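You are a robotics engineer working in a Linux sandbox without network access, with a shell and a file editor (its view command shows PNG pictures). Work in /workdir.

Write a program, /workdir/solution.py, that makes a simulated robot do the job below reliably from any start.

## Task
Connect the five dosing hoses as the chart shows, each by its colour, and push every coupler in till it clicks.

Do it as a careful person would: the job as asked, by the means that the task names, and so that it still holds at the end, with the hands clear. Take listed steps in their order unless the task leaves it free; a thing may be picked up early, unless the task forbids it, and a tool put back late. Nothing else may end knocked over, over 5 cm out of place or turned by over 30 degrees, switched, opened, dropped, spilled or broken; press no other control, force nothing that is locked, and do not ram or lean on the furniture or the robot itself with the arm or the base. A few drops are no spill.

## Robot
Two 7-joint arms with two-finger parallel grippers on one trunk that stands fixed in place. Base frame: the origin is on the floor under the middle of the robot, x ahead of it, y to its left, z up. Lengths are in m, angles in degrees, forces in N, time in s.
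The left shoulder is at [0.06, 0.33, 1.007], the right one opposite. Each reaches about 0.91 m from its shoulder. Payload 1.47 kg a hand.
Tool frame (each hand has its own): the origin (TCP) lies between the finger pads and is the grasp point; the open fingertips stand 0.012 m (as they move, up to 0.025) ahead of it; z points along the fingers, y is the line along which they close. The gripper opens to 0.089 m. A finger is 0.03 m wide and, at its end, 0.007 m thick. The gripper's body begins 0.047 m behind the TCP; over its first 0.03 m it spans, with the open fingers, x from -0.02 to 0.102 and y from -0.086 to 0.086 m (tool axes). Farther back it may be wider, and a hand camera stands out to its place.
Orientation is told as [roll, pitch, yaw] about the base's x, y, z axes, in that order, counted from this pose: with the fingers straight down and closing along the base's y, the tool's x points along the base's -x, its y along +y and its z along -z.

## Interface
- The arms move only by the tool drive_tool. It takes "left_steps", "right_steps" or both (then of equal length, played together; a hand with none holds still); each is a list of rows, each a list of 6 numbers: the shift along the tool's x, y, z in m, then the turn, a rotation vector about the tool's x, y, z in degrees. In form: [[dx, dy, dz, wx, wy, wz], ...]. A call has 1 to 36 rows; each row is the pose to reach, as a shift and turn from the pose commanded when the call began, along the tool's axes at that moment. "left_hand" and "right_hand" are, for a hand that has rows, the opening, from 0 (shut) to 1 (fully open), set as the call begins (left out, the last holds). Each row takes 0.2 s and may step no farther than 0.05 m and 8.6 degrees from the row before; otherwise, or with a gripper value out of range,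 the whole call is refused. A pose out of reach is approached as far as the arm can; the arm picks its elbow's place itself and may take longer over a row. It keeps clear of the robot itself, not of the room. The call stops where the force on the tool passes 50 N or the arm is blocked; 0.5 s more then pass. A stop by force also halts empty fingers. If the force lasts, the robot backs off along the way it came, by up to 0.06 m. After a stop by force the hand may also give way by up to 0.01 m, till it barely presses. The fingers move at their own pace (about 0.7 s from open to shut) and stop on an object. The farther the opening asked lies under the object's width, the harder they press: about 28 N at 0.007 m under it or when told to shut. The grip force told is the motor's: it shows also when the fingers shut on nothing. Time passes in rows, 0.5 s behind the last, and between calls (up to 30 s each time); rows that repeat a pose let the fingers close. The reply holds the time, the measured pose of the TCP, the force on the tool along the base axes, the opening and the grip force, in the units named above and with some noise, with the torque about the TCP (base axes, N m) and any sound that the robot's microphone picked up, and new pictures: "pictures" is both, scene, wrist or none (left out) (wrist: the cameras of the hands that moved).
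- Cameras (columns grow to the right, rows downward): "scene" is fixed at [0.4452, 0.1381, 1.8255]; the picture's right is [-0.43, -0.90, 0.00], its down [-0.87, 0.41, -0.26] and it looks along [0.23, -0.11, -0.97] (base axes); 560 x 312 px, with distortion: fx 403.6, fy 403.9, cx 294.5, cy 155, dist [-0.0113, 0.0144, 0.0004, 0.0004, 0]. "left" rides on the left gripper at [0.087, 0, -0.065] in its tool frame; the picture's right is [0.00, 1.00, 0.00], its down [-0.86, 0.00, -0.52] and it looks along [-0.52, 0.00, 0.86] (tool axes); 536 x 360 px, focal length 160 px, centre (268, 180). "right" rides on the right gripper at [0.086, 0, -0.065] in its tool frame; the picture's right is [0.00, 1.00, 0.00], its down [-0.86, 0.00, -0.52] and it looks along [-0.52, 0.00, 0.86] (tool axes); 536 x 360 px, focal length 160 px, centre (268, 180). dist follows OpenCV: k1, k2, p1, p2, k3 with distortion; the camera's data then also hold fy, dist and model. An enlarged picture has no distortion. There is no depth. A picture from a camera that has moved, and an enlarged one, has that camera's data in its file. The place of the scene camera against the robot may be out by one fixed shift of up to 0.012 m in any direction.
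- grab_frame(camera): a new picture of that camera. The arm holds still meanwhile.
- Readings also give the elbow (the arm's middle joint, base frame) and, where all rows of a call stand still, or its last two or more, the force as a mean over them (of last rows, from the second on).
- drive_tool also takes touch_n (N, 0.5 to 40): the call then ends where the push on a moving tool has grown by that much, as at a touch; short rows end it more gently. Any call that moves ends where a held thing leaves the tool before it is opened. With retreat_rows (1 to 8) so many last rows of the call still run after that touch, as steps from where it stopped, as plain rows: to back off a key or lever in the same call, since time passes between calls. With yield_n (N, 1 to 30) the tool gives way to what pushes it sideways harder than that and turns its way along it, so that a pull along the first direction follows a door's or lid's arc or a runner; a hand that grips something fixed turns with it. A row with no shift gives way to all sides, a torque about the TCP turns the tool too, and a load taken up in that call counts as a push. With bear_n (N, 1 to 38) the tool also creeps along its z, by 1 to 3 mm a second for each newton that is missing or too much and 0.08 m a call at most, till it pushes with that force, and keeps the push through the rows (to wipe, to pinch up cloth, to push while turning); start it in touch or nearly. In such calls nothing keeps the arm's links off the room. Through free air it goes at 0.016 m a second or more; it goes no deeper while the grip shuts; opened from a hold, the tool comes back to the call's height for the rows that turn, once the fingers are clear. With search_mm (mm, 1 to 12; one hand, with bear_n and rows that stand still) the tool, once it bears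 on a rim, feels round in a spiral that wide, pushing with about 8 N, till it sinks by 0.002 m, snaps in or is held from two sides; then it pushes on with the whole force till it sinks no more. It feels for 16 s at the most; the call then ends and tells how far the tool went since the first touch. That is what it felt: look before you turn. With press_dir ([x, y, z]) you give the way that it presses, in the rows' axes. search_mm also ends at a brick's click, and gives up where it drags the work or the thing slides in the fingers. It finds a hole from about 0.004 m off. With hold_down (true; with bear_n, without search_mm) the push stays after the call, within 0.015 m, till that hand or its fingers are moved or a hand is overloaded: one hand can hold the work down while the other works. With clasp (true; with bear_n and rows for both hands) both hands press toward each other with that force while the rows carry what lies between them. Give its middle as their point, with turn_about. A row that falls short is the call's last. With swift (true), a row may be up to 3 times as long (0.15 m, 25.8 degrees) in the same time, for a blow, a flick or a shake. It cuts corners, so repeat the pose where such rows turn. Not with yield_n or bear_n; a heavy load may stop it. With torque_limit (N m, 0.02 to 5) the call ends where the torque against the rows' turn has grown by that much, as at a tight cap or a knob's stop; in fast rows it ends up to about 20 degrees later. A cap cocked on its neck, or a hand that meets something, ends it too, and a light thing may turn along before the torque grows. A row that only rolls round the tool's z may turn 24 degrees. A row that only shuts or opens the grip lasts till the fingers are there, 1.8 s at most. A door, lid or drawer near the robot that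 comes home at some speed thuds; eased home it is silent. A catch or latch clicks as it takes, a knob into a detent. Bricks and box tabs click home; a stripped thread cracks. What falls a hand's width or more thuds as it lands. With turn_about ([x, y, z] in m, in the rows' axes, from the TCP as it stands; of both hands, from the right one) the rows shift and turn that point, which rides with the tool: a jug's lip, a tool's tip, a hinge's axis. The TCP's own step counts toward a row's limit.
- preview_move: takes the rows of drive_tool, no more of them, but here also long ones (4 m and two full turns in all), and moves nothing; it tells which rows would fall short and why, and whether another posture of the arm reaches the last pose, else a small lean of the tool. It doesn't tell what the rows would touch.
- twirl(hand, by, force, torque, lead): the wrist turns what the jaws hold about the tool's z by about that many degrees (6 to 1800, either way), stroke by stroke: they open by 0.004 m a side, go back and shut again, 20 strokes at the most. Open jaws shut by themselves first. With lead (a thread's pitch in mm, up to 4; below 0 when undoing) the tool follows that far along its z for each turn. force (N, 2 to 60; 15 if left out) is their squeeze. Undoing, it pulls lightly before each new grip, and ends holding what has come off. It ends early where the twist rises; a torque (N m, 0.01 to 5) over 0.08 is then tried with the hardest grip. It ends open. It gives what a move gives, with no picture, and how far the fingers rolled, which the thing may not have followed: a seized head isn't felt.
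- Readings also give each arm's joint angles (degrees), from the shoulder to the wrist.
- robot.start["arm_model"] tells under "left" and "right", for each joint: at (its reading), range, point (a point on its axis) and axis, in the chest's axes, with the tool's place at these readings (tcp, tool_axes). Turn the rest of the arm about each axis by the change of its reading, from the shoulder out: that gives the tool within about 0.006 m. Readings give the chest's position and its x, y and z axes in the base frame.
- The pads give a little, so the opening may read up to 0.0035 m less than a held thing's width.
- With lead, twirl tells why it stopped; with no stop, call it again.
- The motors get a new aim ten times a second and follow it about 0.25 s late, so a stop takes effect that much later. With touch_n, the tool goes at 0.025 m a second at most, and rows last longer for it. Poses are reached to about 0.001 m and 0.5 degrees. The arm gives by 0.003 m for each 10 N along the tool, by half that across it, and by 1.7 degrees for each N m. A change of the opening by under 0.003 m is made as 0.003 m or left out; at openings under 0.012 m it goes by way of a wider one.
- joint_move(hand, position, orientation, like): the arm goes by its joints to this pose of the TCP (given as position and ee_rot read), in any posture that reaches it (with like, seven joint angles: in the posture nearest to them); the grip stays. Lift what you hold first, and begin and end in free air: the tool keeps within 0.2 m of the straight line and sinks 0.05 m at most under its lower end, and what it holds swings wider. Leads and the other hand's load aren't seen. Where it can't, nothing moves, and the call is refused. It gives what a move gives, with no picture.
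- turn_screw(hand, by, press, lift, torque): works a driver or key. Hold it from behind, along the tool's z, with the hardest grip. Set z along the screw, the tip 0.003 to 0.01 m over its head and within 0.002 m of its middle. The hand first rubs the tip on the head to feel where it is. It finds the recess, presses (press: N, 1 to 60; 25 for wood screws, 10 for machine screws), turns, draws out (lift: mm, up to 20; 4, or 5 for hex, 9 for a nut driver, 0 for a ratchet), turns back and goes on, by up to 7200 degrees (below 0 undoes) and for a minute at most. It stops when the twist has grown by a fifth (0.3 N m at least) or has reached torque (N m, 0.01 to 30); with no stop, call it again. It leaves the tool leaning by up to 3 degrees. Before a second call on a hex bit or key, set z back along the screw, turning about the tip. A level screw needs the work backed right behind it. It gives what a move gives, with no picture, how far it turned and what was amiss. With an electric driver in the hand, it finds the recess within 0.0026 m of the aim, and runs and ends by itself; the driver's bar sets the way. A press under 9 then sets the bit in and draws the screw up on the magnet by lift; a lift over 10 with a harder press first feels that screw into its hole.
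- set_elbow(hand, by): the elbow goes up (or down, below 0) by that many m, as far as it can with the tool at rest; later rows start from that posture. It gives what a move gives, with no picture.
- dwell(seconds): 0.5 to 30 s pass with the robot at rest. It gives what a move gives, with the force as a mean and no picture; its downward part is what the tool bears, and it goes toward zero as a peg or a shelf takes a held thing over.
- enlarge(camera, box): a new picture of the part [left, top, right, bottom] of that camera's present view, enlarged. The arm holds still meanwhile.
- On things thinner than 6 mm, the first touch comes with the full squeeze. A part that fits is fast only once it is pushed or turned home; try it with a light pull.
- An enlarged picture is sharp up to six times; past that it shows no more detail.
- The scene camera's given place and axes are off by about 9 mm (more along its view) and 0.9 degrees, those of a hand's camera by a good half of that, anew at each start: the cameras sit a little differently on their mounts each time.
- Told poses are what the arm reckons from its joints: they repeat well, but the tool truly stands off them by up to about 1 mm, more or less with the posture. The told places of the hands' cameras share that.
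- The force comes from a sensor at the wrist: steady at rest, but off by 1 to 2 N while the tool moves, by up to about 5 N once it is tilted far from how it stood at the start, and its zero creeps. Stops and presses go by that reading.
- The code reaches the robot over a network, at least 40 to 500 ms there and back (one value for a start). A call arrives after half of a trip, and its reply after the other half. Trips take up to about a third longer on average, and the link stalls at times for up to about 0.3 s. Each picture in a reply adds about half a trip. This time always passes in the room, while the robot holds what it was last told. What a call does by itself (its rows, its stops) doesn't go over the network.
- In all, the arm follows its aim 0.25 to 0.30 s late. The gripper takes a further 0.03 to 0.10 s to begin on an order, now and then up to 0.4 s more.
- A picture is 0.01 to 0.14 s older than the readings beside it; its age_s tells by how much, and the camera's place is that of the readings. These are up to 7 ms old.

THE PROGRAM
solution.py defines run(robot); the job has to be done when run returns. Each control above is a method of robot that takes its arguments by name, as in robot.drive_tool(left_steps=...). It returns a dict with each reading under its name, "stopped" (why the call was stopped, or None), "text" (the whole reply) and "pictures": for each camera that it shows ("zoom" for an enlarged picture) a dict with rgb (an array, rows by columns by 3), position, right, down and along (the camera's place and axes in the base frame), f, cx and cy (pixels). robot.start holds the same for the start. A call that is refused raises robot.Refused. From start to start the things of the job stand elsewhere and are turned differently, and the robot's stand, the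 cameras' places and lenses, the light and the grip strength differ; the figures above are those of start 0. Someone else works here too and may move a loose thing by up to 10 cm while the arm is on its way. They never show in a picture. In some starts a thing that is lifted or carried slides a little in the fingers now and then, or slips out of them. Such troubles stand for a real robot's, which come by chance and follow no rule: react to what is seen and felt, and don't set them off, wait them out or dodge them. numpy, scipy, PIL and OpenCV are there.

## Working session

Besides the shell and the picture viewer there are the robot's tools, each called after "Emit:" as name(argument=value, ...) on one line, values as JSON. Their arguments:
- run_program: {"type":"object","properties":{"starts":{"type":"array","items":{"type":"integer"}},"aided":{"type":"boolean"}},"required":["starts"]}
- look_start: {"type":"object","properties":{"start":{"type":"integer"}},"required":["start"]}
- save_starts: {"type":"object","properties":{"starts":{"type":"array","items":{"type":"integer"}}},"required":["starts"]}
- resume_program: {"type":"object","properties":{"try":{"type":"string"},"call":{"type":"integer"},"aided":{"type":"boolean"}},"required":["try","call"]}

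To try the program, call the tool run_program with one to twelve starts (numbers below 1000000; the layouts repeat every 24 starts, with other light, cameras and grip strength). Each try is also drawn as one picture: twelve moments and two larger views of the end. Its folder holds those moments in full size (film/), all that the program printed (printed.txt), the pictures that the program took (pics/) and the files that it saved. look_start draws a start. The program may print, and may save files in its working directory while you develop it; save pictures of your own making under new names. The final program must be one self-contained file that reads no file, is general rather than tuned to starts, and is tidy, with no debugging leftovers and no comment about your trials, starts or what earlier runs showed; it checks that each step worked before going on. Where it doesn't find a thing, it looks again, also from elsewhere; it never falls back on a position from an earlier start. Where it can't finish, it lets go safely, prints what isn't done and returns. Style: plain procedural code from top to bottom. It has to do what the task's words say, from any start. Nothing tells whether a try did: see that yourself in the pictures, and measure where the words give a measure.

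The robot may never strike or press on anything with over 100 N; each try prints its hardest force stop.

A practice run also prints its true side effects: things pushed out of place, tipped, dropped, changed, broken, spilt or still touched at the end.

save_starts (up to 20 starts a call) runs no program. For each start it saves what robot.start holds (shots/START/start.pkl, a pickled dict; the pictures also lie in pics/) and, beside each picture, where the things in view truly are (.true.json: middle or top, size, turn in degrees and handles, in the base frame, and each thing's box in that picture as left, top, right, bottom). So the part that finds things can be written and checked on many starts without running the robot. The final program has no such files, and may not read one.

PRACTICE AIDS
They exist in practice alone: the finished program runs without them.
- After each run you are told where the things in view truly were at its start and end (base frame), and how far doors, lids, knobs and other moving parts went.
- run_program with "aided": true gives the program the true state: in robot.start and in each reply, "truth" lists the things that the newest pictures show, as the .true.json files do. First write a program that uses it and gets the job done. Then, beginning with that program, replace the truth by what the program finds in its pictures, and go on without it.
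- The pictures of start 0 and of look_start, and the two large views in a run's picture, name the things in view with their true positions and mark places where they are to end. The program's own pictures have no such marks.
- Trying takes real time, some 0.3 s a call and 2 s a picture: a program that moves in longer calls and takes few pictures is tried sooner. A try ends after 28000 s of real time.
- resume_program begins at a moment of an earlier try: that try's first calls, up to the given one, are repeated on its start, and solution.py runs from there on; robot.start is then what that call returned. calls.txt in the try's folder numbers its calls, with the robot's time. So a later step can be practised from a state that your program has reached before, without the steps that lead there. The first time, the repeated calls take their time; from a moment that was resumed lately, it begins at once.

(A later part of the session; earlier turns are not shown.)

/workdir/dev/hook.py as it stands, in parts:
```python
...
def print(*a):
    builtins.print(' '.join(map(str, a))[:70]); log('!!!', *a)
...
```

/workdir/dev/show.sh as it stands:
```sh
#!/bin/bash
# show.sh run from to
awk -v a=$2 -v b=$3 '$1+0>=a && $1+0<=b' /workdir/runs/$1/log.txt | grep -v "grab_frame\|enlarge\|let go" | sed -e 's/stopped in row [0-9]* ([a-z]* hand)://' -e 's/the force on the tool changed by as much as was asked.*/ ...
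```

Emit:
run_program(starts=[3,10,4,17,22,8], aided=true)

```text
start 3: the program ran to its end; ended at 956 s after 555 calls; force stops 0; side effects: none; picture: runs/032_start3/film.png
truly, at the start (base frame, m): blue dosing hose middle [0.646, 0.041, 0.744]; blue coupler middle [0.61, 0.301, 0.748], turned 11.0 degrees; blue coupler middle [0.68, -0.219, 0.748], turned 161.0 degrees; green dosing hose middle [0.664, -0.189, 0.744]; green coupler middle [0.653, -0.042, 0.748], turned 52.0 degrees; green coupler middle [0.675, -0.337, 0.748], turned 31.0 degrees; red dosing hose middle [0.572, -0.107, 0.744]; red coupler middle [0.584, 0.106, 0.748], turned 1.0 degrees; red coupler middle [0.562, -0.32, 0.748], turned -2.0 degrees; yellow dosing hose middle [0.635, 0.274, 0.744]; yellow coupler middle [0.615, 0.505, 0.748], turned 24.0 degrees; yellow coupler middle [0.671, 0.043, 0.748], turned 59.0 degrees; purple dosing hose middle [0.565, 0.362, 0.744]; purple coupler middle [0.563, 0.535, 0.748], turned -16.0 degrees; purple coupler middle [0.568, 0.189, 0.748], turned -15.0 degrees
truly, at the end (base frame, m): blue dosing hose middle [0.745, 0.192, 0.98]; blue coupler middle [0.75, 0.363, 0.909], turned -25.0 degrees; blue coupler middle [0.726, 0.066, 0.823], turned 115.0 degrees; green dosing hose middle [0.734, -0.265, 0.891]; green coupler middle [0.73, -0.228, 0.798], turned 32.0 degrees; green coupler middle [0.73, -0.315, 0.823], turned -158.0 degrees; red dosing hose middle [0.731, 0.009, 0.899]; red coupler middle [0.726, 0.154, 0.823], turned -17.0 degrees; red coupler middle [0.73, -0.122, 0.798], turned 117.0 degrees; yellow dosing hose middle [0.722, 0.346, 0.965]; yellow coupler middle [0.723, 0.498, 0.909], turned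 11.0 degrees; yellow coupler middle [0.726, 0.226, 0.823], turned 81.0 degrees; purple dosing hose middle [0.732, -0.096, 0.896]; purple coupler middle [0.726, -0.006, 0.823], turned 49.0 degrees; purple coupler middle [0.73, -0.175, 0.798], turned -166.0 degrees; cutlery polisher stop button middle [0.564, 0.72, 0.77], slid to -0.0 (shut 0.0, open 0.004)
truly, parts that move: cutlery polisher stop button slides from 0 (shut) to 4 (open) mm: -0 at the start, -0 to -0 on the way, -0 at the end
green hose: test drop
blue hose: test drop
yellow hose: test drop
yellow hose: test drop
All five hoses are connected.

start 10: the program ran to its end; ended at 866 s after 575 calls; force stops 0; side effects: none; picture: runs/032_start10/film.png
truly, at the start (base frame, m): blue dosing hose middle [0.604, 0.009, 0.744]; blue coupler middle [0.608, 0.273, 0.748], turned -81.0 degrees; blue coupler middle [0.599, -0.253, 0.748], turned -23.0 degrees; green dosing hose middle [0.647, -0.255, 0.744]; green coupler middle [0.657, -0.108, 0.748], turned -31.0 degrees; green coupler middle [0.636, -0.403, 0.748], turned -16.0 degrees; red dosing hose middle [0.578, -0.21, 0.744]; red coupler middle [0.578, 0.003, 0.748], turned -7.0 degrees; red coupler middle [0.578, -0.423, 0.748], turned -11.0 degrees; yellow dosing hose middle [0.659, 0.197, 0.744]; yellow coupler middle [0.676, 0.43, 0.748], turned 9.0 degrees; yellow coupler middle [0.642, -0.035, 0.748], turned 23.0 degrees; purple dosing hose middle [0.594, 0.247, 0.744]; purple coupler middle [0.61, 0.419, 0.748], turned -23.0 degrees; purple coupler middle [0.578, 0.075, 0.748], turned -22.0 degrees; rinse aid jerrycan middle [0.778, 0.253, 0.823], turned -85.0 degrees
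truly, at the end (base frame, m): blue dosing hose middle [0.73, 0.085, 0.982]; blue coupler middle [0.736, 0.249, 0.909], turned -5.0 degrees; blue coupler middle [0.726, -0.034, 0.823], turned 109.0 degrees; green dosing hose middle [0.734, -0.365, 0.891]; green coupler middle [0.73, -0.328, 0.798], turned 30.0 degrees; green coupler middle [0.73, -0.415, 0.823], turned 176.0 degrees; red dosing hose middle [0.724, -0.091, 0.898]; red coupler middle [0.726, 0.054, 0.823], turned -16.0 degrees; red coupler middle [0.73, -0.222, 0.798], turned 107.0 degrees; yellow dosing hose middle [0.75, 0.245, 0.965]; yellow coupler middle [0.745, 0.391, 0.909], turned 36.0 degrees; yellow coupler middle [0.726, 0.126, 0.823], turned 165.0 degrees; purple dosing hose middle [0.726, -0.191, 0.896]; purple coupler middle [0.726, -0.106, 0.823], turned 133.0 degrees; purple coupler middle [0.73, -0.275, 0.798], turned -34.0 degrees; cutlery polisher stop button middle [0.564, 0.62, 0.77], slid to -0.0 (shut 0.0, open 0.004)
truly, parts that move: cutlery polisher stop button slides from 0 (shut) to 4 (open) mm: -0 at the start, -0 to -0 on the way, -0 at the end
green hose: test drop
yellow hose: test drop
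blue hose: test drop
purple hose: test drop
purple hose: the fingers have no room at the purple coupler
All five hoses are connected.

start 4: the program ran to its end; ended at 1101 s after 677 calls; force stops 0; side effects: none; picture: runs/032_start4/film.png
truly, at the start (base frame, m): blue dosing hose middle [0.607, -0.003, 0.744]; blue coupler middle [0.595, 0.26, 0.748], turned -27.0 degrees; blue coupler middle [0.618, -0.266, 0.748], turned -25.0 degrees; green dosing hose middle [0.665, -0.309, 0.744]; green coupler middle [0.655, -0.162, 0.748], turned -23.0 degrees; green coupler middle [0.675, -0.457, 0.748], turned -8.0 degrees; red dosing hose middle [0.585, -0.258, 0.744]; red coupler middle [0.586, -0.045, 0.748], turned 3.0 degrees; red coupler middle [0.584, -0.471, 0.748], turned -1.0 degrees; yellow dosing hose middle [0.644, 0.157, 0.744]; yellow coupler middle [0.653, 0.39, 0.748], turned 11.0 degrees; yellow coupler middle [0.634, -0.075, 0.748], turned 27.0 degrees; purple dosing hose middle [0.574, 0.226, 0.744]; purple coupler middle [0.572, 0.399, 0.748], turned -16.0 degrees; purple coupler middle [0.576, 0.053, 0.748], turned -15.0 degrees; rinse aid jerrycan middle [0.757, 0.209, 0.823], turned -97.0 degrees
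truly, at the end (base frame, m): blue dosing hose middle [0.733, 0.043, 0.979]; blue coupler middle [0.716, 0.214, 0.909], turned -5.0 degrees; blue coupler middle [0.726, -0.084, 0.823], turned 132.0 degrees; green dosing hose middle [0.734, -0.415, 0.891]; green coupler middle [0.73, -0.378, 0.798], turned 23.0 degrees; green coupler middle [0.73, -0.465, 0.823], turned -162.0 degrees; red dosing hose middle [0.732, -0.141, 0.899]; red coupler middle [0.726, 0.004, 0.823], turned -17.0 degrees; red coupler middle [0.73, -0.272, 0.798], turned 116.0 degrees; yellow dosing hose middle [0.747, 0.204, 0.964]; yellow coupler middle [0.748, 0.353, 0.909], turned 54.0 degrees; yellow coupler middle [0.726, 0.076, 0.823], turned -160.0 degrees; purple dosing hose middle [0.731, -0.247, 0.896]; purple coupler middle [0.726, -0.156, 0.823], turned 39.0 degrees; purple coupler middle [0.73, -0.325, 0.798], turned -179.0 degrees
truly, parts that move: cutlery polisher stop button slides from 0 (shut) to 4 (open) mm: -0 at the start, -0 to -0 on the way, -0 at the end; cutlery polisher lid turns from 0 (shut) to 97 (open) degrees: -0 at the start, -0 to -0 on the way, -0 at the end
yellow hose: test drop
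yellow hose: the fingers have no room at the yellow coupler
yellow hose: the fingers missed it
yellow hose: the fingers have no room at the yellow coupler
yellow hose: test drop
yellow hose: test drop
blue hose: the coupler did not come up with the fingers
blue hose: test drop
All five hoses are connected.

start 17: the program ran to its end; ended at 1742 s after 1769 calls; force stops 0; side effects: dose green hose a on the floor; dose green hose b on the floor; picture: runs/032_start17/film.png
truly, at the start (base frame, m): blue dosing hose middle [0.62, 0.054, 0.744]; blue coupler middle [0.649, 0.314, 0.753], turned 3.0 degrees; blue coupler middle [0.617, -0.208, 0.748], turned 178.0 degrees; green dosing hose middle [0.645, -0.221, 0.744]; green coupler middle [0.643, -0.073, 0.748], turned -25.0 degrees; green coupler middle [0.646, -0.369, 0.748], turned -12.0 degrees; red dosing hose middle [0.56, -0.166, 0.744]; red coupler middle [0.562, 0.047, 0.748], turned 3.0 degrees; red coupler middle [0.559, -0.379, 0.748], turned -1.0 degrees; yellow dosing hose middle [0.657, 0.276, 0.744]; yellow coupler middle [0.66, 0.509, 0.748], turned 13.0 degrees; yellow coupler middle [0.659, 0.043, 0.748], turned 59.0 degrees; purple dosing hose middle [0.587, 0.324, 0.744]; purple coupler middle [0.612, 0.495, 0.748], turned -1.0 degrees; purple coupler middle [0.578, 0.152, 0.748], turned 31.0 degrees; rinse aid jerrycan middle [0.744, 0.316, 0.823], turned -94.0 degrees
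truly, at the end (base frame, m): blue dosing hose middle [0.731, 0.163, 0.979]; blue coupler middle [0.703, 0.319, 0.909], turned 68.0 degrees; blue coupler middle [0.726, 0.016, 0.823], turned 160.0 degrees; green dosing hose middle [0.42, -0.377, 0.007]; red dosing hose middle [0.729, -0.037, 0.898]; red coupler middle [0.726, 0.104, 0.823], turned 75.0 degrees; red coupler middle [0.73, -0.172, 0.798], turned -175.0 degrees; yellow dosing hose middle [0.761, 0.299, 0.964]; yellow coupler middle [0.774, 0.443, 0.909], turned 87.0 degrees; yellow coupler middle [0.726, 0.176, 0.823], turned -169.0 degrees; purple dosing hose middle [0.734, -0.144, 0.896]; purple coupler middle [0.726, -0.056, 0.823], turned 53.0 degrees; purple coupler middle [0.73, -0.225, 0.799], turned 170.0 degrees; cutlery polisher stop button middle [0.564, 0.67, 0.77], slid to -0.0 (shut 0.0, open 0.004); cutlery polisher start button middle [0.564, 0.75, 0.77], slid to -0.0 (shut 0.0, open 0.004)
truly, parts that move: cutlery polisher stop button slides from 0 (shut) to 4 (open) mm: -0 at the start, -0 to -0 on the way, -0 at the end; cutlery polisher start button slides from 0 (shut) to 4 (open) mm: -0 at the start, -0 to -0 on the way, -0 at the end
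green hose: test drop
green hose: no loose green coupler was found
green hose: no loose green coupler was found
green hose: no loose green coupler was found
green hose: no loose green coupler was found
green hose: no loose green coupler was found
green hose: no loose green coupler was found
green hose: no loose green coupler was found
green hose: no loose green coupler was found
yellow hose: test drop
blue hose: test drop
red hose: test drop
green hose: no loose green coupler was found
green hose: no loose green coupler was found
green hose: no loose green coupler was found
green hose: no loose green coupler was found
green hose: no loose green coupler was found
green hose: no loose green coupler was found
green hose: no loose green coupler was found
green hose: no loose green coupler was found
green hose: no loose green coupler was found
green hose: no loose green coupler was found
green hose: no loose green coupler was found
green hose: no loose green coupler was found
green hose: no loose green coupler was found
green hose: no loose green coupler was found
green hose: no loose green coupler was found
green hose: no loose green coupler was found
green hose: no loose green coupler was found
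green hose: no loose green coupler was found
Not fully connected: green.

start 22: the program ran to its end; ended at 932 s after 550 calls; force stops 0; side effects: none; picture: runs/032_start22/film.png
truly, at the start (base frame, m): blue dosing hose middle [0.606, 0.044, 0.744]; blue coupler middle [0.607, 0.307, 0.748], turned -30.0 degrees; blue coupler middle [0.605, -0.219, 0.748], turned -27.0 degrees; green dosing hose middle [0.669, -0.276, 0.744]; green coupler middle [0.652, -0.129, 0.748], turned -21.0 degrees; green coupler middle [0.684, -0.424, 0.748], turned -6.0 degrees; red dosing hose middle [0.579, -0.211, 0.744]; red coupler middle [0.576, 0.002, 0.748], turned 4.0 degrees; red coupler middle [0.582, -0.424, 0.748], turned 1.0 degrees; yellow dosing hose middle [0.662, 0.196, 0.744]; yellow coupler middle [0.672, 0.428, 0.748], turned 10.0 degrees; yellow coupler middle [0.652, -0.037, 0.748], turned 24.0 degrees; purple dosing hose middle [0.592, 0.257, 0.744]; purple coupler middle [0.605, 0.429, 0.748], turned -21.0 degrees; purple coupler middle [0.58, 0.084, 0.748], turned -20.0 degrees; rinse aid jerrycan middle [0.783, 0.252, 0.823], turned -90.0 degrees
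truly, at the end (base frame, m): blue dosing hose middle [0.742, 0.069, 0.977]; blue coupler middle [0.741, 0.251, 0.91], turned -5.0 degrees; blue coupler middle [0.726, -0.034, 0.823], turned 110.0 degrees; green dosing hose middle [0.735, -0.366, 0.891]; green coupler middle [0.73, -0.328, 0.798], turned 31.0 degrees; green coupler middle [0.73, -0.415, 0.823], turned 175.0 degrees; red dosing hose middle [0.728, -0.091, 0.899]; red coupler middle [0.726, 0.054, 0.823], turned -44.0 degrees; red coupler middle [0.73, -0.222, 0.798], turned 150.0 degrees; yellow dosing hose middle [0.785, 0.245, 0.949]; yellow coupler middle [0.773, 0.39, 0.909], turned -25.0 degrees; yellow coupler middle [0.726, 0.125, 0.823], turned -157.0 degrees; purple dosing hose middle [0.736, -0.196, 0.895]; purple coupler middle [0.726, -0.106, 0.823], turned 43.0 degrees; purple coupler middle [0.73, -0.275, 0.798], turned -179.0 degrees
truly, parts that move: cutlery polisher stop button slides from 0 (shut) to 4 (open) mm: -0 at the start, -0 to -0 on the way, -0 at the end; cutlery polisher lid turns from 0 (shut) to 97 (open) degrees: -0 at the start, -0 to -0 on the way, -0 at the end
yellow hose: test drop
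blue hose: the fingers missed it
blue hose: test drop
All five hoses are connected.

start 8: the program ran to its end; ended at 868 s after 579 calls; force stops 0; side effects: none; picture: runs/032_start8/film.png
truly, at the start (base frame, m): blue dosing hose middle [0.61, -0.13, 0.744]; blue coupler middle [0.599, 0.133, 0.748], turned -27.0 degrees; blue coupler middle [0.62, -0.392, 0.748], turned -25.0 degrees; green dosing hose middle [0.631, -0.389, 0.744]; green coupler middle [0.639, -0.241, 0.748], turned -31.0 degrees; green coupler middle [0.621, -0.537, 0.748], turned -16.0 degrees; red dosing hose middle [0.574, -0.307, 0.744]; red coupler middle [0.566, -0.094, 0.748], turned 5.0 degrees; red coupler middle [0.582, -0.519, 0.748], turned 2.0 degrees; yellow dosing hose middle [0.641, 0.098, 0.744]; yellow coupler middle [0.635, 0.331, 0.748], turned 15.0 degrees; yellow coupler middle [0.649, -0.135, 0.748], turned 29.0 degrees; purple dosing hose middle [0.582, 0.159, 0.744]; purple coupler middle [0.589, 0.332, 0.748], turned -19.0 degrees; purple coupler middle [0.577, -0.013, 0.748], turned -18.0 degrees
truly, at the end (base frame, m): blue dosing hose middle [0.72, 0.007, 0.983]; blue coupler middle [0.713, 0.163, 0.909], turned 170.0 degrees; blue coupler middle [0.726, -0.134, 0.823], turned -36.0 degrees; green dosing hose middle [0.732, -0.466, 0.891]; green coupler middle [0.73, -0.428, 0.798], turned 86.0 degrees; green coupler middle [0.73, -0.515, 0.823], turned 170.0 degrees; red dosing hose middle [0.723, -0.187, 0.899]; red coupler middle [0.726, -0.046, 0.823], turned -132.0 degrees; red coupler middle [0.73, -0.322, 0.798], turned 59.0 degrees; yellow dosing hose middle [0.725, 0.139, 0.966]; yellow coupler middle [0.714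, 0.293, 0.909], turned -1.0 degrees; yellow coupler middle [0.727, 0.026, 0.823], turned 135.0 degrees; purple dosing hose middle [0.735, -0.296, 0.895]; purple coupler middle [0.726, -0.206, 0.823], turned 41.0 degrees; purple coupler middle [0.73, -0.375, 0.798], turned 176.0 degrees; cutlery polisher stop button middle [0.564, 0.52, 0.77], slid to -0.0 (shut 0.0, open 0.004)
truly, parts that move: cutlery polisher stop button slides from 0 (shut) to 4 (open) mm: -0 at the start, -0 to -0 on the way, -0 at the end
yellow hose: test drop
blue hose: test drop
red hose: test drop
All five hoses are connected.
```

```bash
cd /workdir && dev/show.sh 032_start17 40 125 | cut -c1-150; for s in 3 10 4 22 8; do echo == $s; grep '!!!\|=== DRAW\|drawn out\|put down at' runs/032_start$s/log.txt | cut -c1-130; done
```

```text
 43.2 #29 joint l [0.5591, 0.3534, 1.0407] [ -4 -14 1 128 0 40 0] dq 0 F [0.4, -0.4, 0.0] gap 0.0887 
 44.6 #31 joint l [0.6089, 0.2557, 1.0401] [ 2 -3 6 117 1 41 -1] dq 6 F [0.2, -0.3, -0.2] gap 0.0887 
 46.6 survey [ 0.7294 -0.3658 0.7403] [0.7723 0.442 0.8963 0.7016 0.3185 0.8963] {'left': array([ 0.0062, 0.0033, -0.0006, -0.0055, -0.0014, 0.0041]),
 46.6 === END green [] [[0.642, -0.077, 0.75], [0.645, -0.368, 0.749]]
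 46.6 #33 joint l [0.381, 0.52, 1.0605] [-30 -33 -1 136 -1 62 0] dq 0 F [0.1, 0.0, -0.3] gap 0.0887 
 50.9 #34 joint r [0.4757, -0.4377, 0.8493] [-17 -6 2 158 0 2 0] dq 2 F [0.2, 0.0, 0.8] gap 0.0887 
 52.9 #37 joint r [0.5353, -0.2981, 0.9099] [ 3 -6 1 142 0 22 0] dq 0 F [-0.3, 0.2, 0.4] gap 0.0887 
 54.3 spots green 1 [[0.646, -0.367, 0.75]]
 54.3 measure green [ 0.6452 -0.3698 0.7494] [ 0. -1. 0.02] edges 34 match 0.90 err [-0.8 -0.8 1.4] tilt 91/90
 54.3 leans right {3: 0.8, 10: 0.0, 16: 0.21, 22: 0.41, 28: 0.61}
 54.3 grip right [ 0.645 -0.37 0.749] cost 1.21 depth 0.006 lean 10 z [ 0. -0.17 -0.98]
 54.3 #40 drive r {'right_hand': 0.26} [0.5353, -0.2984, 0.91] [ 3 -6 1 142 0 22 0] F [-0.5, 0.0, 0.5] gap 0.0229 
 57.7 #41 joint r [0.6449, -0.3491, 0.8172] [ 2 32 -1 99 -12 50 -81] dq 2 F [-0.1, -0.1, -0.1] gap 0.0229 
 60.1 refit moved [ 0.8 0.9 -0.6] turned 0.5 edges 32 match 0.89 err [0. 0.1 0.8] tilt 90/90
 60.1 #43 drive r [0.6459, -0.3522, 0.7884] [ 2 35 -1 99 -14 46 -80] F [-0.1, -0.2, 0.0] gap 0.0229 
 61.4 #44 drive r {'touch_n': 3} [0.6456, -0.3576, 0.7672] [ 1 37 -1 99 -13 44 -80] F [0.3, 0.0, 0.4] gap 0.0229 TOUCH
 63.9 #45 drive r {'right_hand': 0.0} [0.6456, -0.3575, 0.7672] [ 1 37 -1 99 -13 44 -80] F [0.1, 0.2, 0.4] gap 0.0184 
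 65.1 #46 drive r {'touch_n': 20} [0.6455, -0.357, 0.7973] [ 1 34 -1 99 -13 48 -81] F [0.0, 0.3, -0.2] gap 0.0184 
 67.3 held [-0.0094 0.0005 0.0216] lean 10.8 moved [-1.4 0.5 1.5] short 0.0069 edges 27 match 0.86 err [ 0.1 -2. -0.3] tilt 89/90
 67.3 #48 joint r [0.6384, -0.3305, 0.8331] [ -3 20 1 128 -18 3 -53] dq 0 F [-0.4, 0.0, 0.6] gap 0.0184 
 70.1 #49 joint r [0.6312, -0.3039, 0.8681] [-10 24 4 140 -23 -41 -26] dq 0 F [-0.7, 0.2, 0.4] gap 0.0184 
 71.8 #50 drive r [0.6591, -0.3025, 0.8609] [ -4 53 10 126 4 -85 -19] F [-1.4, 0.4, 0.9] gap 0.0184 
 73.8 socket 9 [ 0.7297 -0.3661 0.811 ] [ 0.3 -0.3 0.4]
 73.8 held [-0.0086 0.0013 0.0222] lean 8.9 moved [0.8 0.8 0.6] short 0.0062 edges 32 match 0.73 err [ 0.5 -0.8 -1. ] tilt 12/12
 73.8 #53 drive r [0.7044, -0.3655, 0.8613] [-14 51 10 120 -6 -72 -7] F [-1.2, 0.2, 0.8] gap 0.0184 
 76.4 !!! TEST DROP ('green', 2, 'socket') [ 0.725 -0.3669 0.8493]
 76.4 #54 drive r {'right_hand': 0.29} [0.7044, -0.3655, 0.8612] [-14 51 10 120 -6 -72 -7] F [-1.2, 0.1, 0.7] gap 0.0265 
 77.6 #55 drive r {'right_hand': 0.0} [0.7044, -0.3655, 0.8611] [-14 51 10 120 -6 -72 -7] F [-1.3, 0.4, 1.2] gap 0.0095 
 78.8 #56 drive r {'right_hand': 0.0} [0.7044, -0.3655, 0.8611] [-14 51 10 120 -6 -72 -7] F [-1.3, 0.4, 1.3] gap 0.0095 
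 79.8 putting down RuntimeError: test drop
 79.8 #57 drive r [0.6279, -0.3656, 0.9171] [-16 36 10 141 -6 -76 -5] F [-0.9, 0.3, 0.8] gap 0.0095 
 82.6 #58 joint r [0.6307, -0.3745, 0.8582] [ -7 17 -1 137 -15 -16 -39] dq 6 F [-0.6, 0.2, 0.5] gap 0.0092 
 84.7 #59 joint r [0.6345, -0.3824, 0.8055] [ -1 31 -2 104 -11 44 -85] dq 0 F [-2.1, 1.6, 9.1] gap 0.0088 
 86.7 #60 drive r {'touch_n': 3} [0.635, -0.3821, 0.8087] [ -1 31 -2 103 -11 46 -86] F [-1.0, 1.0, 4.9] gap 0.0076 TOUCH
 87.8 #61 drive r {'right_hand': 0.34} [0.6354, -0.3821, 0.8096] [ -1 30 -2 103 -11 46 -85] F [0.1, 0.0, -0.1] gap 0.0295 ['heard: thud, thud']
 89.9 #62 drive r [0.6323, -0.3776, 0.8499] [ 0 26 -2 102 -11 51 -85] F [0.0, -0.1, -0.4] gap 0.0295 
 91.3 put down at [ 0.6344 -0.3958 0.7483]
 91.3 !!! green hose: test drop
 91.3 === END green [] [[0.642, -0.077, 0.75], [0.634, -0.396, 0.748]]
 91.3 #63 joint r [0.4637, -0.4657, 0.8481] [-17 -6 -2 158 -2 2 2] dq 1 F [-0.2, 0.3, 0.5] gap 0.0295 
 93.8 #66 joint r [0.5246, -0.3251, 0.9087] [ 0 -8 0 145 0 21 0] dq 0 F [-0.5, -0.2, 0.3] gap 0.0295 
 95.3 spots green 0 []
 95.3 #69 joint r [0.5044, -0.4648, 0.9075] [-14 -8 -2 145 -1 21 0] dq 2 F [-0.3, 0.2, 0.3] gap 0.0295 
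 97.5 #72 joint r [0.6147, -0.3542, 0.9681] [ -7 3 4 120 -1 37 1] dq 4 F [-0.5, -0.1, 0.0] gap 0.0295 
 99.2 spots green 0 []
 99.2 #75 joint r [0.5291, -0.4057, 0.9203] [-10 -8 1 142 0 24 0] dq 0 F [-0.3, 0.1, 0.4] gap 0.0295 
 101.5 #78 joint r [0.6396, -0.2957, 0.98] [ 3 7 0 113 0 40 0] dq 0 F [-0.2, 0.1, 0.0] gap 0.0295 
 103.3 spots green 0 []
 103.3 #81 joint r [0.5295, -0.2055, 0.9202] [ 9 -6 6 140 1 24 0] dq 6 F [-0.2, 0.1, 0.2] gap 0.0295 
 105.1 #84 joint r [0.639, -0.0954, 0.9806] [ 21 16 1 102 0 42 0] dq 1 F [-0.3, 0.2, 0.1] gap 0.0295 
 107.0 spots green 0 []
 107.0 #87 joint r [0.3798, -0.5199, 1.0602] [-30 -33 -1 136 -1 62 1] dq 0 F [0.0, 0.2, 0.1] gap 0.0295 
 109.2 #88 joint l [0.5301, -0.0064, 0.9204] [ 35 10 0 120 0 28 0] dq 0 F [0.1, 0.2, -0.3] gap 0.0887 
 111.5 #91 joint l [0.6391, 0.1025, 0.9807] [ 21 15 0 103 0 42 0] dq 0 F [0.2, -0.3, 0.1] gap 0.0887 
 113.7 spots green 0 []
 113.7 #94 joint l [0.5295, 0.194, 0.9199] [ 18 -5 -2 139 0 24 0] dq 1 F [-0.1, -0.1, -0.2] gap 0.0887 
 116.3 #97 joint l [0.6403, 0.3044, 0.9796] [ 2 8 0 112 0 40 0] dq 0 F [0.4, -0.4, -0.7] gap 0.0887 
 118.0 spots green 0 []
 118.0 #100 joint l [0.5293, 0.394, 0.9201] [ -3 -8 -5 142 -2 23 1] dq 4 F [0.2, -0.1, -0.4] gap 0.0887 
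 119.6 #103 joint l [0.6402, 0.5043, 0.9797] [-16 12 -1 107 0 41 0] dq 0 F [0.6, -0.2, -0.6] gap 0.0887 
 121.3 spots green 0 []
 121.3 !!! green hose: no loose green coupler was found
 121.3 === END green [] [[0.642, -0.077, 0.75], [0.634, -0.396, 0.748]]
 121.3 #106 joint l [0.3798, 0.5194, 1.0604] [-30 -34 -1 137 0 62 0] dq 0 F [0.0, 0.0, 0.3] gap 0.0887 
 123.3 #107 joint r [0.4726, -0.1463, 0.8507] [ 21 -2 3 153 1 3 0] dq 3 F [-0.1, 0.3, 0.6] gap 0.0295 
== 3
 131.0 !!! TEST DROP ('green', 1, 'stop') [ 0.68   -0.2891  0.8245]
 149.8   put down at [ 0.6451 -0.1683  0.7659]
 149.8 !!! green hose: test drop
 239.0   put down at [0.6001 0.2821 0.7483]
 276.9 !!! TEST DROP ('blue', 2, 'socket') [0.7448 0.3645 0.9356]
 296.0   put down at [0.6451 0.4042 0.7483]
 296.0 !!! blue hose: test drop
 391.2   put down at [ 0.6251 -0.0137  0.7553]
 490.8 !!! TEST DROP ('yellow', 2, 'socket') [0.7178 0.4986 0.9354]
 508.5   put down at [0.6101 0.5394 0.7483]
 508.5 !!! yellow hose: test drop
 613.8 !!! TEST DROP ('yellow', 1, 'socket') [0.7218 0.2258 0.85  ]
 631.6   put down at [0.6301 0.1998 0.7607]
 631.6 !!! yellow hose: test drop
 956.4 !!! All five hoses are connected.
== 10
 114.4 !!! TEST DROP ('green', 1, 'stop') [ 0.6808 -0.3871  0.8246]
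 131.5   put down at [ 0.6556 -0.2477  0.7644]
 131.5 !!! green hose: test drop
 203.9 !!! TEST DROP ('yellow', 2, 'stop') [0.6762 0.1861 0.8493]
 221.7   put down at [0.6306 0.1061 0.7482]
 221.7 !!! yellow hose: test drop
 349.3   put down at [0.6256 0.2933 0.7482]
 379.1 !!! TEST DROP ('blue', 2, 'stop') [0.6859 0.1903 0.9451]
 395.5   put down at [0.6256 0.2706 0.7482]
 395.5 !!! blue hose: test drop
 529.0 !!! TEST DROP ('purple', 2, 'socket') [ 0.7262 -0.2741  0.8239]
 544.7   put down at [ 0.6406 -0.3551  0.7482]
 544.7 !!! purple hose: test drop
 586.3   put down at [0.6156 0.028  0.7482]
 634.1 !!! purple hose: the fingers have no room at the purple coupler
 634.1 === DRAW purple 7
 682.6   drawn out [ 0.6106 -0.3266  0.7402]
 866.2 !!! All five hoses are connected.
== 4
 202.6   put down at [ 0.5594 -0.0962  0.7482]
 240.0 !!! TEST DROP ('yellow', 2, 'socket') [0.7205 0.0761 0.8498]
 257.8   put down at [ 0.5744 -0.0038  0.7482]
 257.8 !!! yellow hose: test drop
 343.2 !!! yellow hose: the fingers have no room at the yellow coupler
 343.2 === DRAW yellow 0
 376.7 !!! yellow hose: the fingers missed it
 387.8 !!! yellow hose: the fingers have no room at the yellow coupler
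 387.8 === DRAW yellow 0
 432.4   drawn out [0.7113 0.4232 0.7573]
 473.3 !!! TEST DROP ('yellow', 1, 'stop') [0.6995 0.2933 0.9454]
 491.2   put down at [0.5994 0.3495 0.755 ]
 491.2 !!! yellow hose: test drop
 535.0 !!! TEST DROP ('yellow', 1, 'socket') [0.7448 0.3542 0.9351]
 553.5   put down at [0.6344 0.3095 0.7594]
 553.5 !!! yellow hose: test drop
 655.2   put down at [0.6344 0.3406 0.7482]
 655.2 !!! blue hose: the coupler did not come up with the fingers
 693.8   put down at [0.6044 0.2812 0.7482]
 781.0 !!! TEST DROP ('blue', 1, 'socket') [ 0.7208 -0.0843  0.8492]
 798.0   put down at [ 0.6094 -0.1539  0.7536]
 798.0 !!! blue hose: test drop
1100.9 !!! All five hoses are connected.
== 22
  89.4   put down at [ 0.6385 -0.4437  0.7484]
 233.0 !!! TEST DROP ('yellow', 2, 'socket') [0.7674 0.3903 0.9345]
 252.6   put down at [0.6535 0.44   0.7484]
 252.6 !!! yellow hose: test drop
 379.4   put down at [0.6535 0.42   0.7535]
 465.1 !!! blue hose: the fingers missed it
 504.3   put down at [0.6285 0.3269 0.7484]
 593.6 !!! TEST DROP ('blue', 1, 'stop') [0.6753 0.026  0.8504]
 611.6   put down at [ 0.6085 -0.1023  0.7543]
 611.6 !!! blue hose: test drop
 931.6 !!! All five hoses are connected.
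== 8
 197.9   put down at [0.5615 0.3394 0.7488]
 289.6 !!! TEST DROP ('yellow', 1, 'socket') [0.7207 0.0259 0.8504]
 309.3   put down at [ 0.6465 -0.0094  0.7617]
 309.3 !!! yellow hose: test drop
 358.9   put down at [ 0.6365 -0.0626  0.7553]
 446.4   put down at [0.6165 0.1541 0.7488]
 477.3 !!! TEST DROP ('blue', 2, 'stop') [0.6643 0.103  0.946 ]
 493.7   put down at [0.6115 0.2231 0.7488]
 493.7 !!! blue hose: test drop
 710.1 !!! TEST DROP ('red', 2, 'socket') [ 0.7212 -0.0469  0.8507]
 727.0   put down at [0.6115 0.0331 0.7488]
 727.0 !!! red hose: test drop
 868.1 !!! All five hoses are connected.
```

```bash
cd /workdir && for f in runs/01[5-9]_start*/log.txt runs/02[0-4]_start*/log.txt; do grep -H -B7 '!!!.*\(left the\|left t$\|held thin\|not between\|does not sit\|has slid\|fallen out\)' $f | grep -o '^runs/[0-9a-z_]*\|gap [0-9.]*\|!!!.*' | awk '/^runs/{r=$0;next} /^gap/{g=g" "$2;next} {print r,g,substr($0,1,70); g=""}'; done | cut -c6-170; python3 - <<'E'
import cv2,glob
print(sorted(glob.glob('/workdir/runs/032_start17/film/*')))
E
```

```text
015_start0  0.0161 0.0161 0.0 0.0299 0.0299 !!! purple hose: the right arm met something: stopped (right hand): th
015_start0  0.0161 0.0161 0.0161 0.0161 0.0297 0.0299 !!! green hose: the green coupler has slid in the fingers
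015_start11  0.0161 0.0161 0.0161 0.03 0.03 !!! blue hose: the blue coupler has slid in the fingers
015_start11  0.0 0.0 0.0 0.03 0.03 !!! yellow hose: the yellow coupler is not between the fingers
015_start11  0.0161 0.0161 0.0161 0.0161 0.0293 0.03 !!! yellow hose: the yellow coupler has slid in the fingers
015_start11  0.0161 0.0161 0.0161 0.0295 0.0295 !!! green hose: the green coupler has slid in the fingers
015_start11  0.0161 0.0161 0.0161 0.0295 0.0295 !!! green hose: the green coupler has slid in the fingers
015_start12  0.0184 0.0 0.0 0.03 0.03 !!! blue hose: the left arm met something: stopped (left hand): the he
015_start12  0.016 0.016 0.016 0.03 0.03 !!! purple hose: the purple coupler has slid in the fingers
015_start12  0.0184 0.0 0.0 0.03 0.03 !!! yellow hose: the left arm met something: stopped (left hand): the 
015_start12  0.016 0.016 0.016 0.016 0.03 0.03 !!! purple hose: the purple coupler has slid in the fingers
015_start21  0.0184 0.0 0.0 0.0299 0.0299 !!! green hose: the right arm met something: stopped (right hand): the
015_start21  0.0184 0.0 0.0 0.0299 0.0299 !!! blue hose: the left arm met something: stopped (left hand): the he
015_start21  0.0163 0.0 0.0299 0.0299 !!! red hose: the right arm met something: stopped (right hand): the h
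015_start21  0.016 0.016 0.016 0.0299 0.0299 !!! red hose: the red coupler does not sit in the fingers as it should
015_start5  0.0182 0.0087 0.0 0.03 0.03 !!! yellow hose: the yellow coupler is not between the fingers
015_start8  0.0164 0.0164 0.0164 0.0164 0.0301 0.0304 !!! blue hose: the blue coupler has slid in the fingers
020_start6  0.0 0.0 0.0 0.0 0.03 0.03 !!! green hose: the green coupler is not between the fingers
021_start4  0.0 0.0 0.0 0.0 0.03 0.03 !!! yellow hose: the yellow coupler is not between the fingers
022_start14  0.0185 0.0 0.0 0.03 0.03 !!! blue hose: the left arm met something: stopped (left hand): the he
022_start18  0.0161 0.0161 0.0161 0.0161 0.03 0.03 !!! green hose: the green coupler has slid in the fingers
022_start18  0.0173 0.0173 0.0173 0.0173 0.0295 0.0295 !!! red hose: the red coupler has slid in the fingers
022_start39  0.0053 0.0053 0.0053 0.0053 0.0299 0.0299 !!! purple hose: the purple coupler is not between the fingers
022_start44  0.0089 0.0089 0.0089 0.0 0.03 0.03 !!! blue hose: the right arm met something: stopped (right hand): the 
023_start48  0.0164 0.0 0.0 0.03 0.03 !!! yellow hose: the left hand met something: stopped in row 8 (left h
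023_start48  0.0052 0.0052 0.0052 0.0052 0.0304 0.0304 !!! blue hose: the left hand met something: stopped in row 7 (left han
023_start50  0.0165 0.0158 0.0158 0.0158 0.03 0.03 !!! blue hose: the blue coupler has slid in the fingers
023_start60  0.0182 0.0 0.0 0.03 0.03 !!! red hose: the left arm met something: stopped (left hand): the hel
023_start64  0.0163 0.0163 0.0163 0.0163 0.03 0.03 !!! green hose: the green coupler has slid in the fingers
023_start70  0.0092 0.0092 0.0092 0.0092 0.0299 0.0299 !!! blue hose: the blue coupler is not between the fingers
024_start82  0.0 0.0 0.0299 0.0299 !!! blue hose: the left hand met something: stopped in row 5 (left han
024_start82  0.0158 0.0158 0.0155 0.0155 0.0302 0.0302 !!! blue hose: the blue coupler does not sit in the fingers as it shou
['/workdir/runs/032_start17/film/00_0s.png', '/workdir/runs/032_start17/film/01_58s.png', '/workdir/runs/032_start17/film/02_105s.png', '/workdir/runs/032_start17/film/03_170s.png', '/workdir/runs/032_start17/film/04_265s.png', '/workdir/runs/032_start17/film/05_408s.png', '/workdir/runs/032_start17/film/06_629s.png', '/workdir/runs/032_start17/film/07_778s.png', '/workdir/runs/032_start17/film/08_960s.png', '/workdir/runs/032_start17/film/09_1182s.png', '/workdir/runs/032_start17/film/10_1456s.png', '/workdir/runs/032_start17/film/11_1742s.png']
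```

```bash
cd /workdir && cat > solution.py <<'E'
import cv2
def run(robot):
    robot.dwell(seconds=0.5)
    cv2.imwrite('w.png', robot.grab_frame(camera='right')['pictures']['right']['rgb'][:, :, ::-1])
E
```

```text
(no output)
```

Emit:
resume_program(try="032_start17", call=55)

```text
start 17: the program ran to its end; ended at 80 s after 2 calls; force stops 0; side effects: dose green hose b is still touched; dose green hose is still touched; picture: runs/033_start17/film.png
truly, at the start (base frame, m): blue dosing hose middle [0.62, 0.054, 0.744]; blue coupler middle [0.649, 0.314, 0.753], turned 3.0 degrees; blue coupler middle [0.617, -0.208, 0.748], turned 178.0 degrees; green dosing hose middle [0.645, -0.221, 0.744]; green coupler middle [0.643, -0.073, 0.748], turned -25.0 degrees; green coupler middle [0.646, -0.369, 0.748], turned -12.0 degrees; red dosing hose middle [0.56, -0.166, 0.744]; red coupler middle [0.562, 0.047, 0.748], turned 3.0 degrees; red coupler middle [0.559, -0.379, 0.748], turned -1.0 degrees; yellow dosing hose middle [0.657, 0.276, 0.744]; yellow coupler middle [0.66, 0.509, 0.748], turned 13.0 degrees; yellow coupler middle [0.659, 0.043, 0.748], turned 59.0 degrees; purple dosing hose middle [0.587, 0.324, 0.744]; purple coupler middle [0.612, 0.495, 0.748], turned -1.0 degrees; purple coupler middle [0.578, 0.152, 0.748], turned 31.0 degrees; rinse aid jerrycan middle [0.744, 0.316, 0.823], turned -94.0 degrees
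truly, at the end (base frame, m): blue dosing hose middle [0.619, 0.054, 0.744]; blue coupler middle [0.649, 0.314, 0.753], turned 3.0 degrees; blue coupler middle [0.617, -0.208, 0.748], turned 177.0 degrees; green dosing hose middle [0.661, -0.289, 0.85]; green coupler middle [0.628, -0.186, 0.76], turned 74.0 degrees; green coupler middle [0.749, -0.369, 0.861], turned -144.0 degrees; red dosing hose middle [0.56, -0.166, 0.744]; red coupler middle [0.562, 0.047, 0.748], turned 3.0 degrees; red coupler middle [0.559, -0.379, 0.748], turned -1.0 degrees; yellow dosing hose middle [0.657, 0.276, 0.744]; yellow coupler middle [0.66, 0.509, 0.748], turned 13.0 degrees; yellow coupler middle [0.659, 0.043, 0.748], turned 59.0 degrees; purple dosing hose middle [0.587, 0.324, 0.744]; purple coupler middle [0.612, 0.495, 0.748], turned -1.0 degrees; purple coupler middle [0.578, 0.152, 0.748], turned 31.0 degrees; cutlery polisher stop button middle [0.564, 0.67, 0.77], slid to -0.0 (shut 0.0, open 0.004)
truly, parts that move: cutlery polisher stop button slides from 0 (shut) to 4 (open) mm: -0 at the start, -0 to -0 on the way, -0 at the end
```

Emit:
resume_program(try="032_start17", call=60)

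```text
start 17: the program ran to its end; ended at 89 s after 2 calls; force stops 0; side effects: dose green hose b is still touched; dose green hose is still touched; picture: runs/034_start17/film.png
truly, at the start (base frame, m): blue dosing hose middle [0.62, 0.054, 0.744]; blue coupler middle [0.649, 0.314, 0.753], turned 3.0 degrees; blue coupler middle [0.617, -0.208, 0.748], turned 178.0 degrees; green dosing hose middle [0.645, -0.221, 0.744]; green coupler middle [0.643, -0.073, 0.748], turned -25.0 degrees; green coupler middle [0.646, -0.369, 0.748], turned -12.0 degrees; red dosing hose middle [0.56, -0.166, 0.744]; red coupler middle [0.562, 0.047, 0.748], turned 3.0 degrees; red coupler middle [0.559, -0.379, 0.748], turned -1.0 degrees; yellow dosing hose middle [0.657, 0.276, 0.744]; yellow coupler middle [0.66, 0.509, 0.748], turned 13.0 degrees; yellow coupler middle [0.659, 0.043, 0.748], turned 59.0 degrees; purple dosing hose middle [0.587, 0.324, 0.744]; purple coupler middle [0.612, 0.495, 0.748], turned -1.0 degrees; purple coupler middle [0.578, 0.152, 0.748], turned 31.0 degrees; rinse aid jerrycan middle [0.744, 0.316, 0.823], turned -94.0 degrees
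truly, at the end (base frame, m): blue dosing hose middle [0.618, 0.054, 0.744]; blue coupler middle [0.649, 0.314, 0.753], turned 3.0 degrees; blue coupler middle [0.607, -0.208, 0.748], turned 171.0 degrees; green dosing hose middle [0.559, -0.331, 0.764]; green coupler middle [0.49, -0.309, 0.647], turned 47.0 degrees; green coupler middle [0.649, -0.378, 0.763], turned -100.0 degrees; red dosing hose middle [0.56, -0.166, 0.744]; red coupler middle [0.562, 0.047, 0.748], turned 11.0 degrees; red coupler middle [0.559, -0.379, 0.748], turned 8.0 degrees; yellow dosing hose middle [0.657, 0.276, 0.744]; yellow coupler middle [0.66, 0.509, 0.748], turned 13.0 degrees; yellow coupler middle [0.659, 0.043, 0.748], turned 59.0 degrees; purple dosing hose middle [0.587, 0.324, 0.744]; purple coupler middle [0.612, 0.495, 0.748], turned -1.0 degrees; purple coupler middle [0.578, 0.152, 0.748], turned 31.0 degrees; cutlery polisher stop button middle [0.564, 0.67, 0.77], slid to -0.0 (shut 0.0, open 0.004)
truly, parts that move: cutlery polisher stop button slides from 0 (shut) to 4 (open) mm: -0 at the start, -0 to -0 on the way, -0 at the end; cutlery polisher start button slides from 0 (shut) to 4 (open) mm: -0 at the start, -0 to -0 on the way, -0 at the end
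```

```bash
cd /workdir && python3 -c "
import cv2,numpy as np
cv2.imwrite('dev/o.png',np.vstack([cv2.imread(f'runs/{r}_start17/film.png')[595:] for r in ('033','034')]))"
```

```text
(no output)
```

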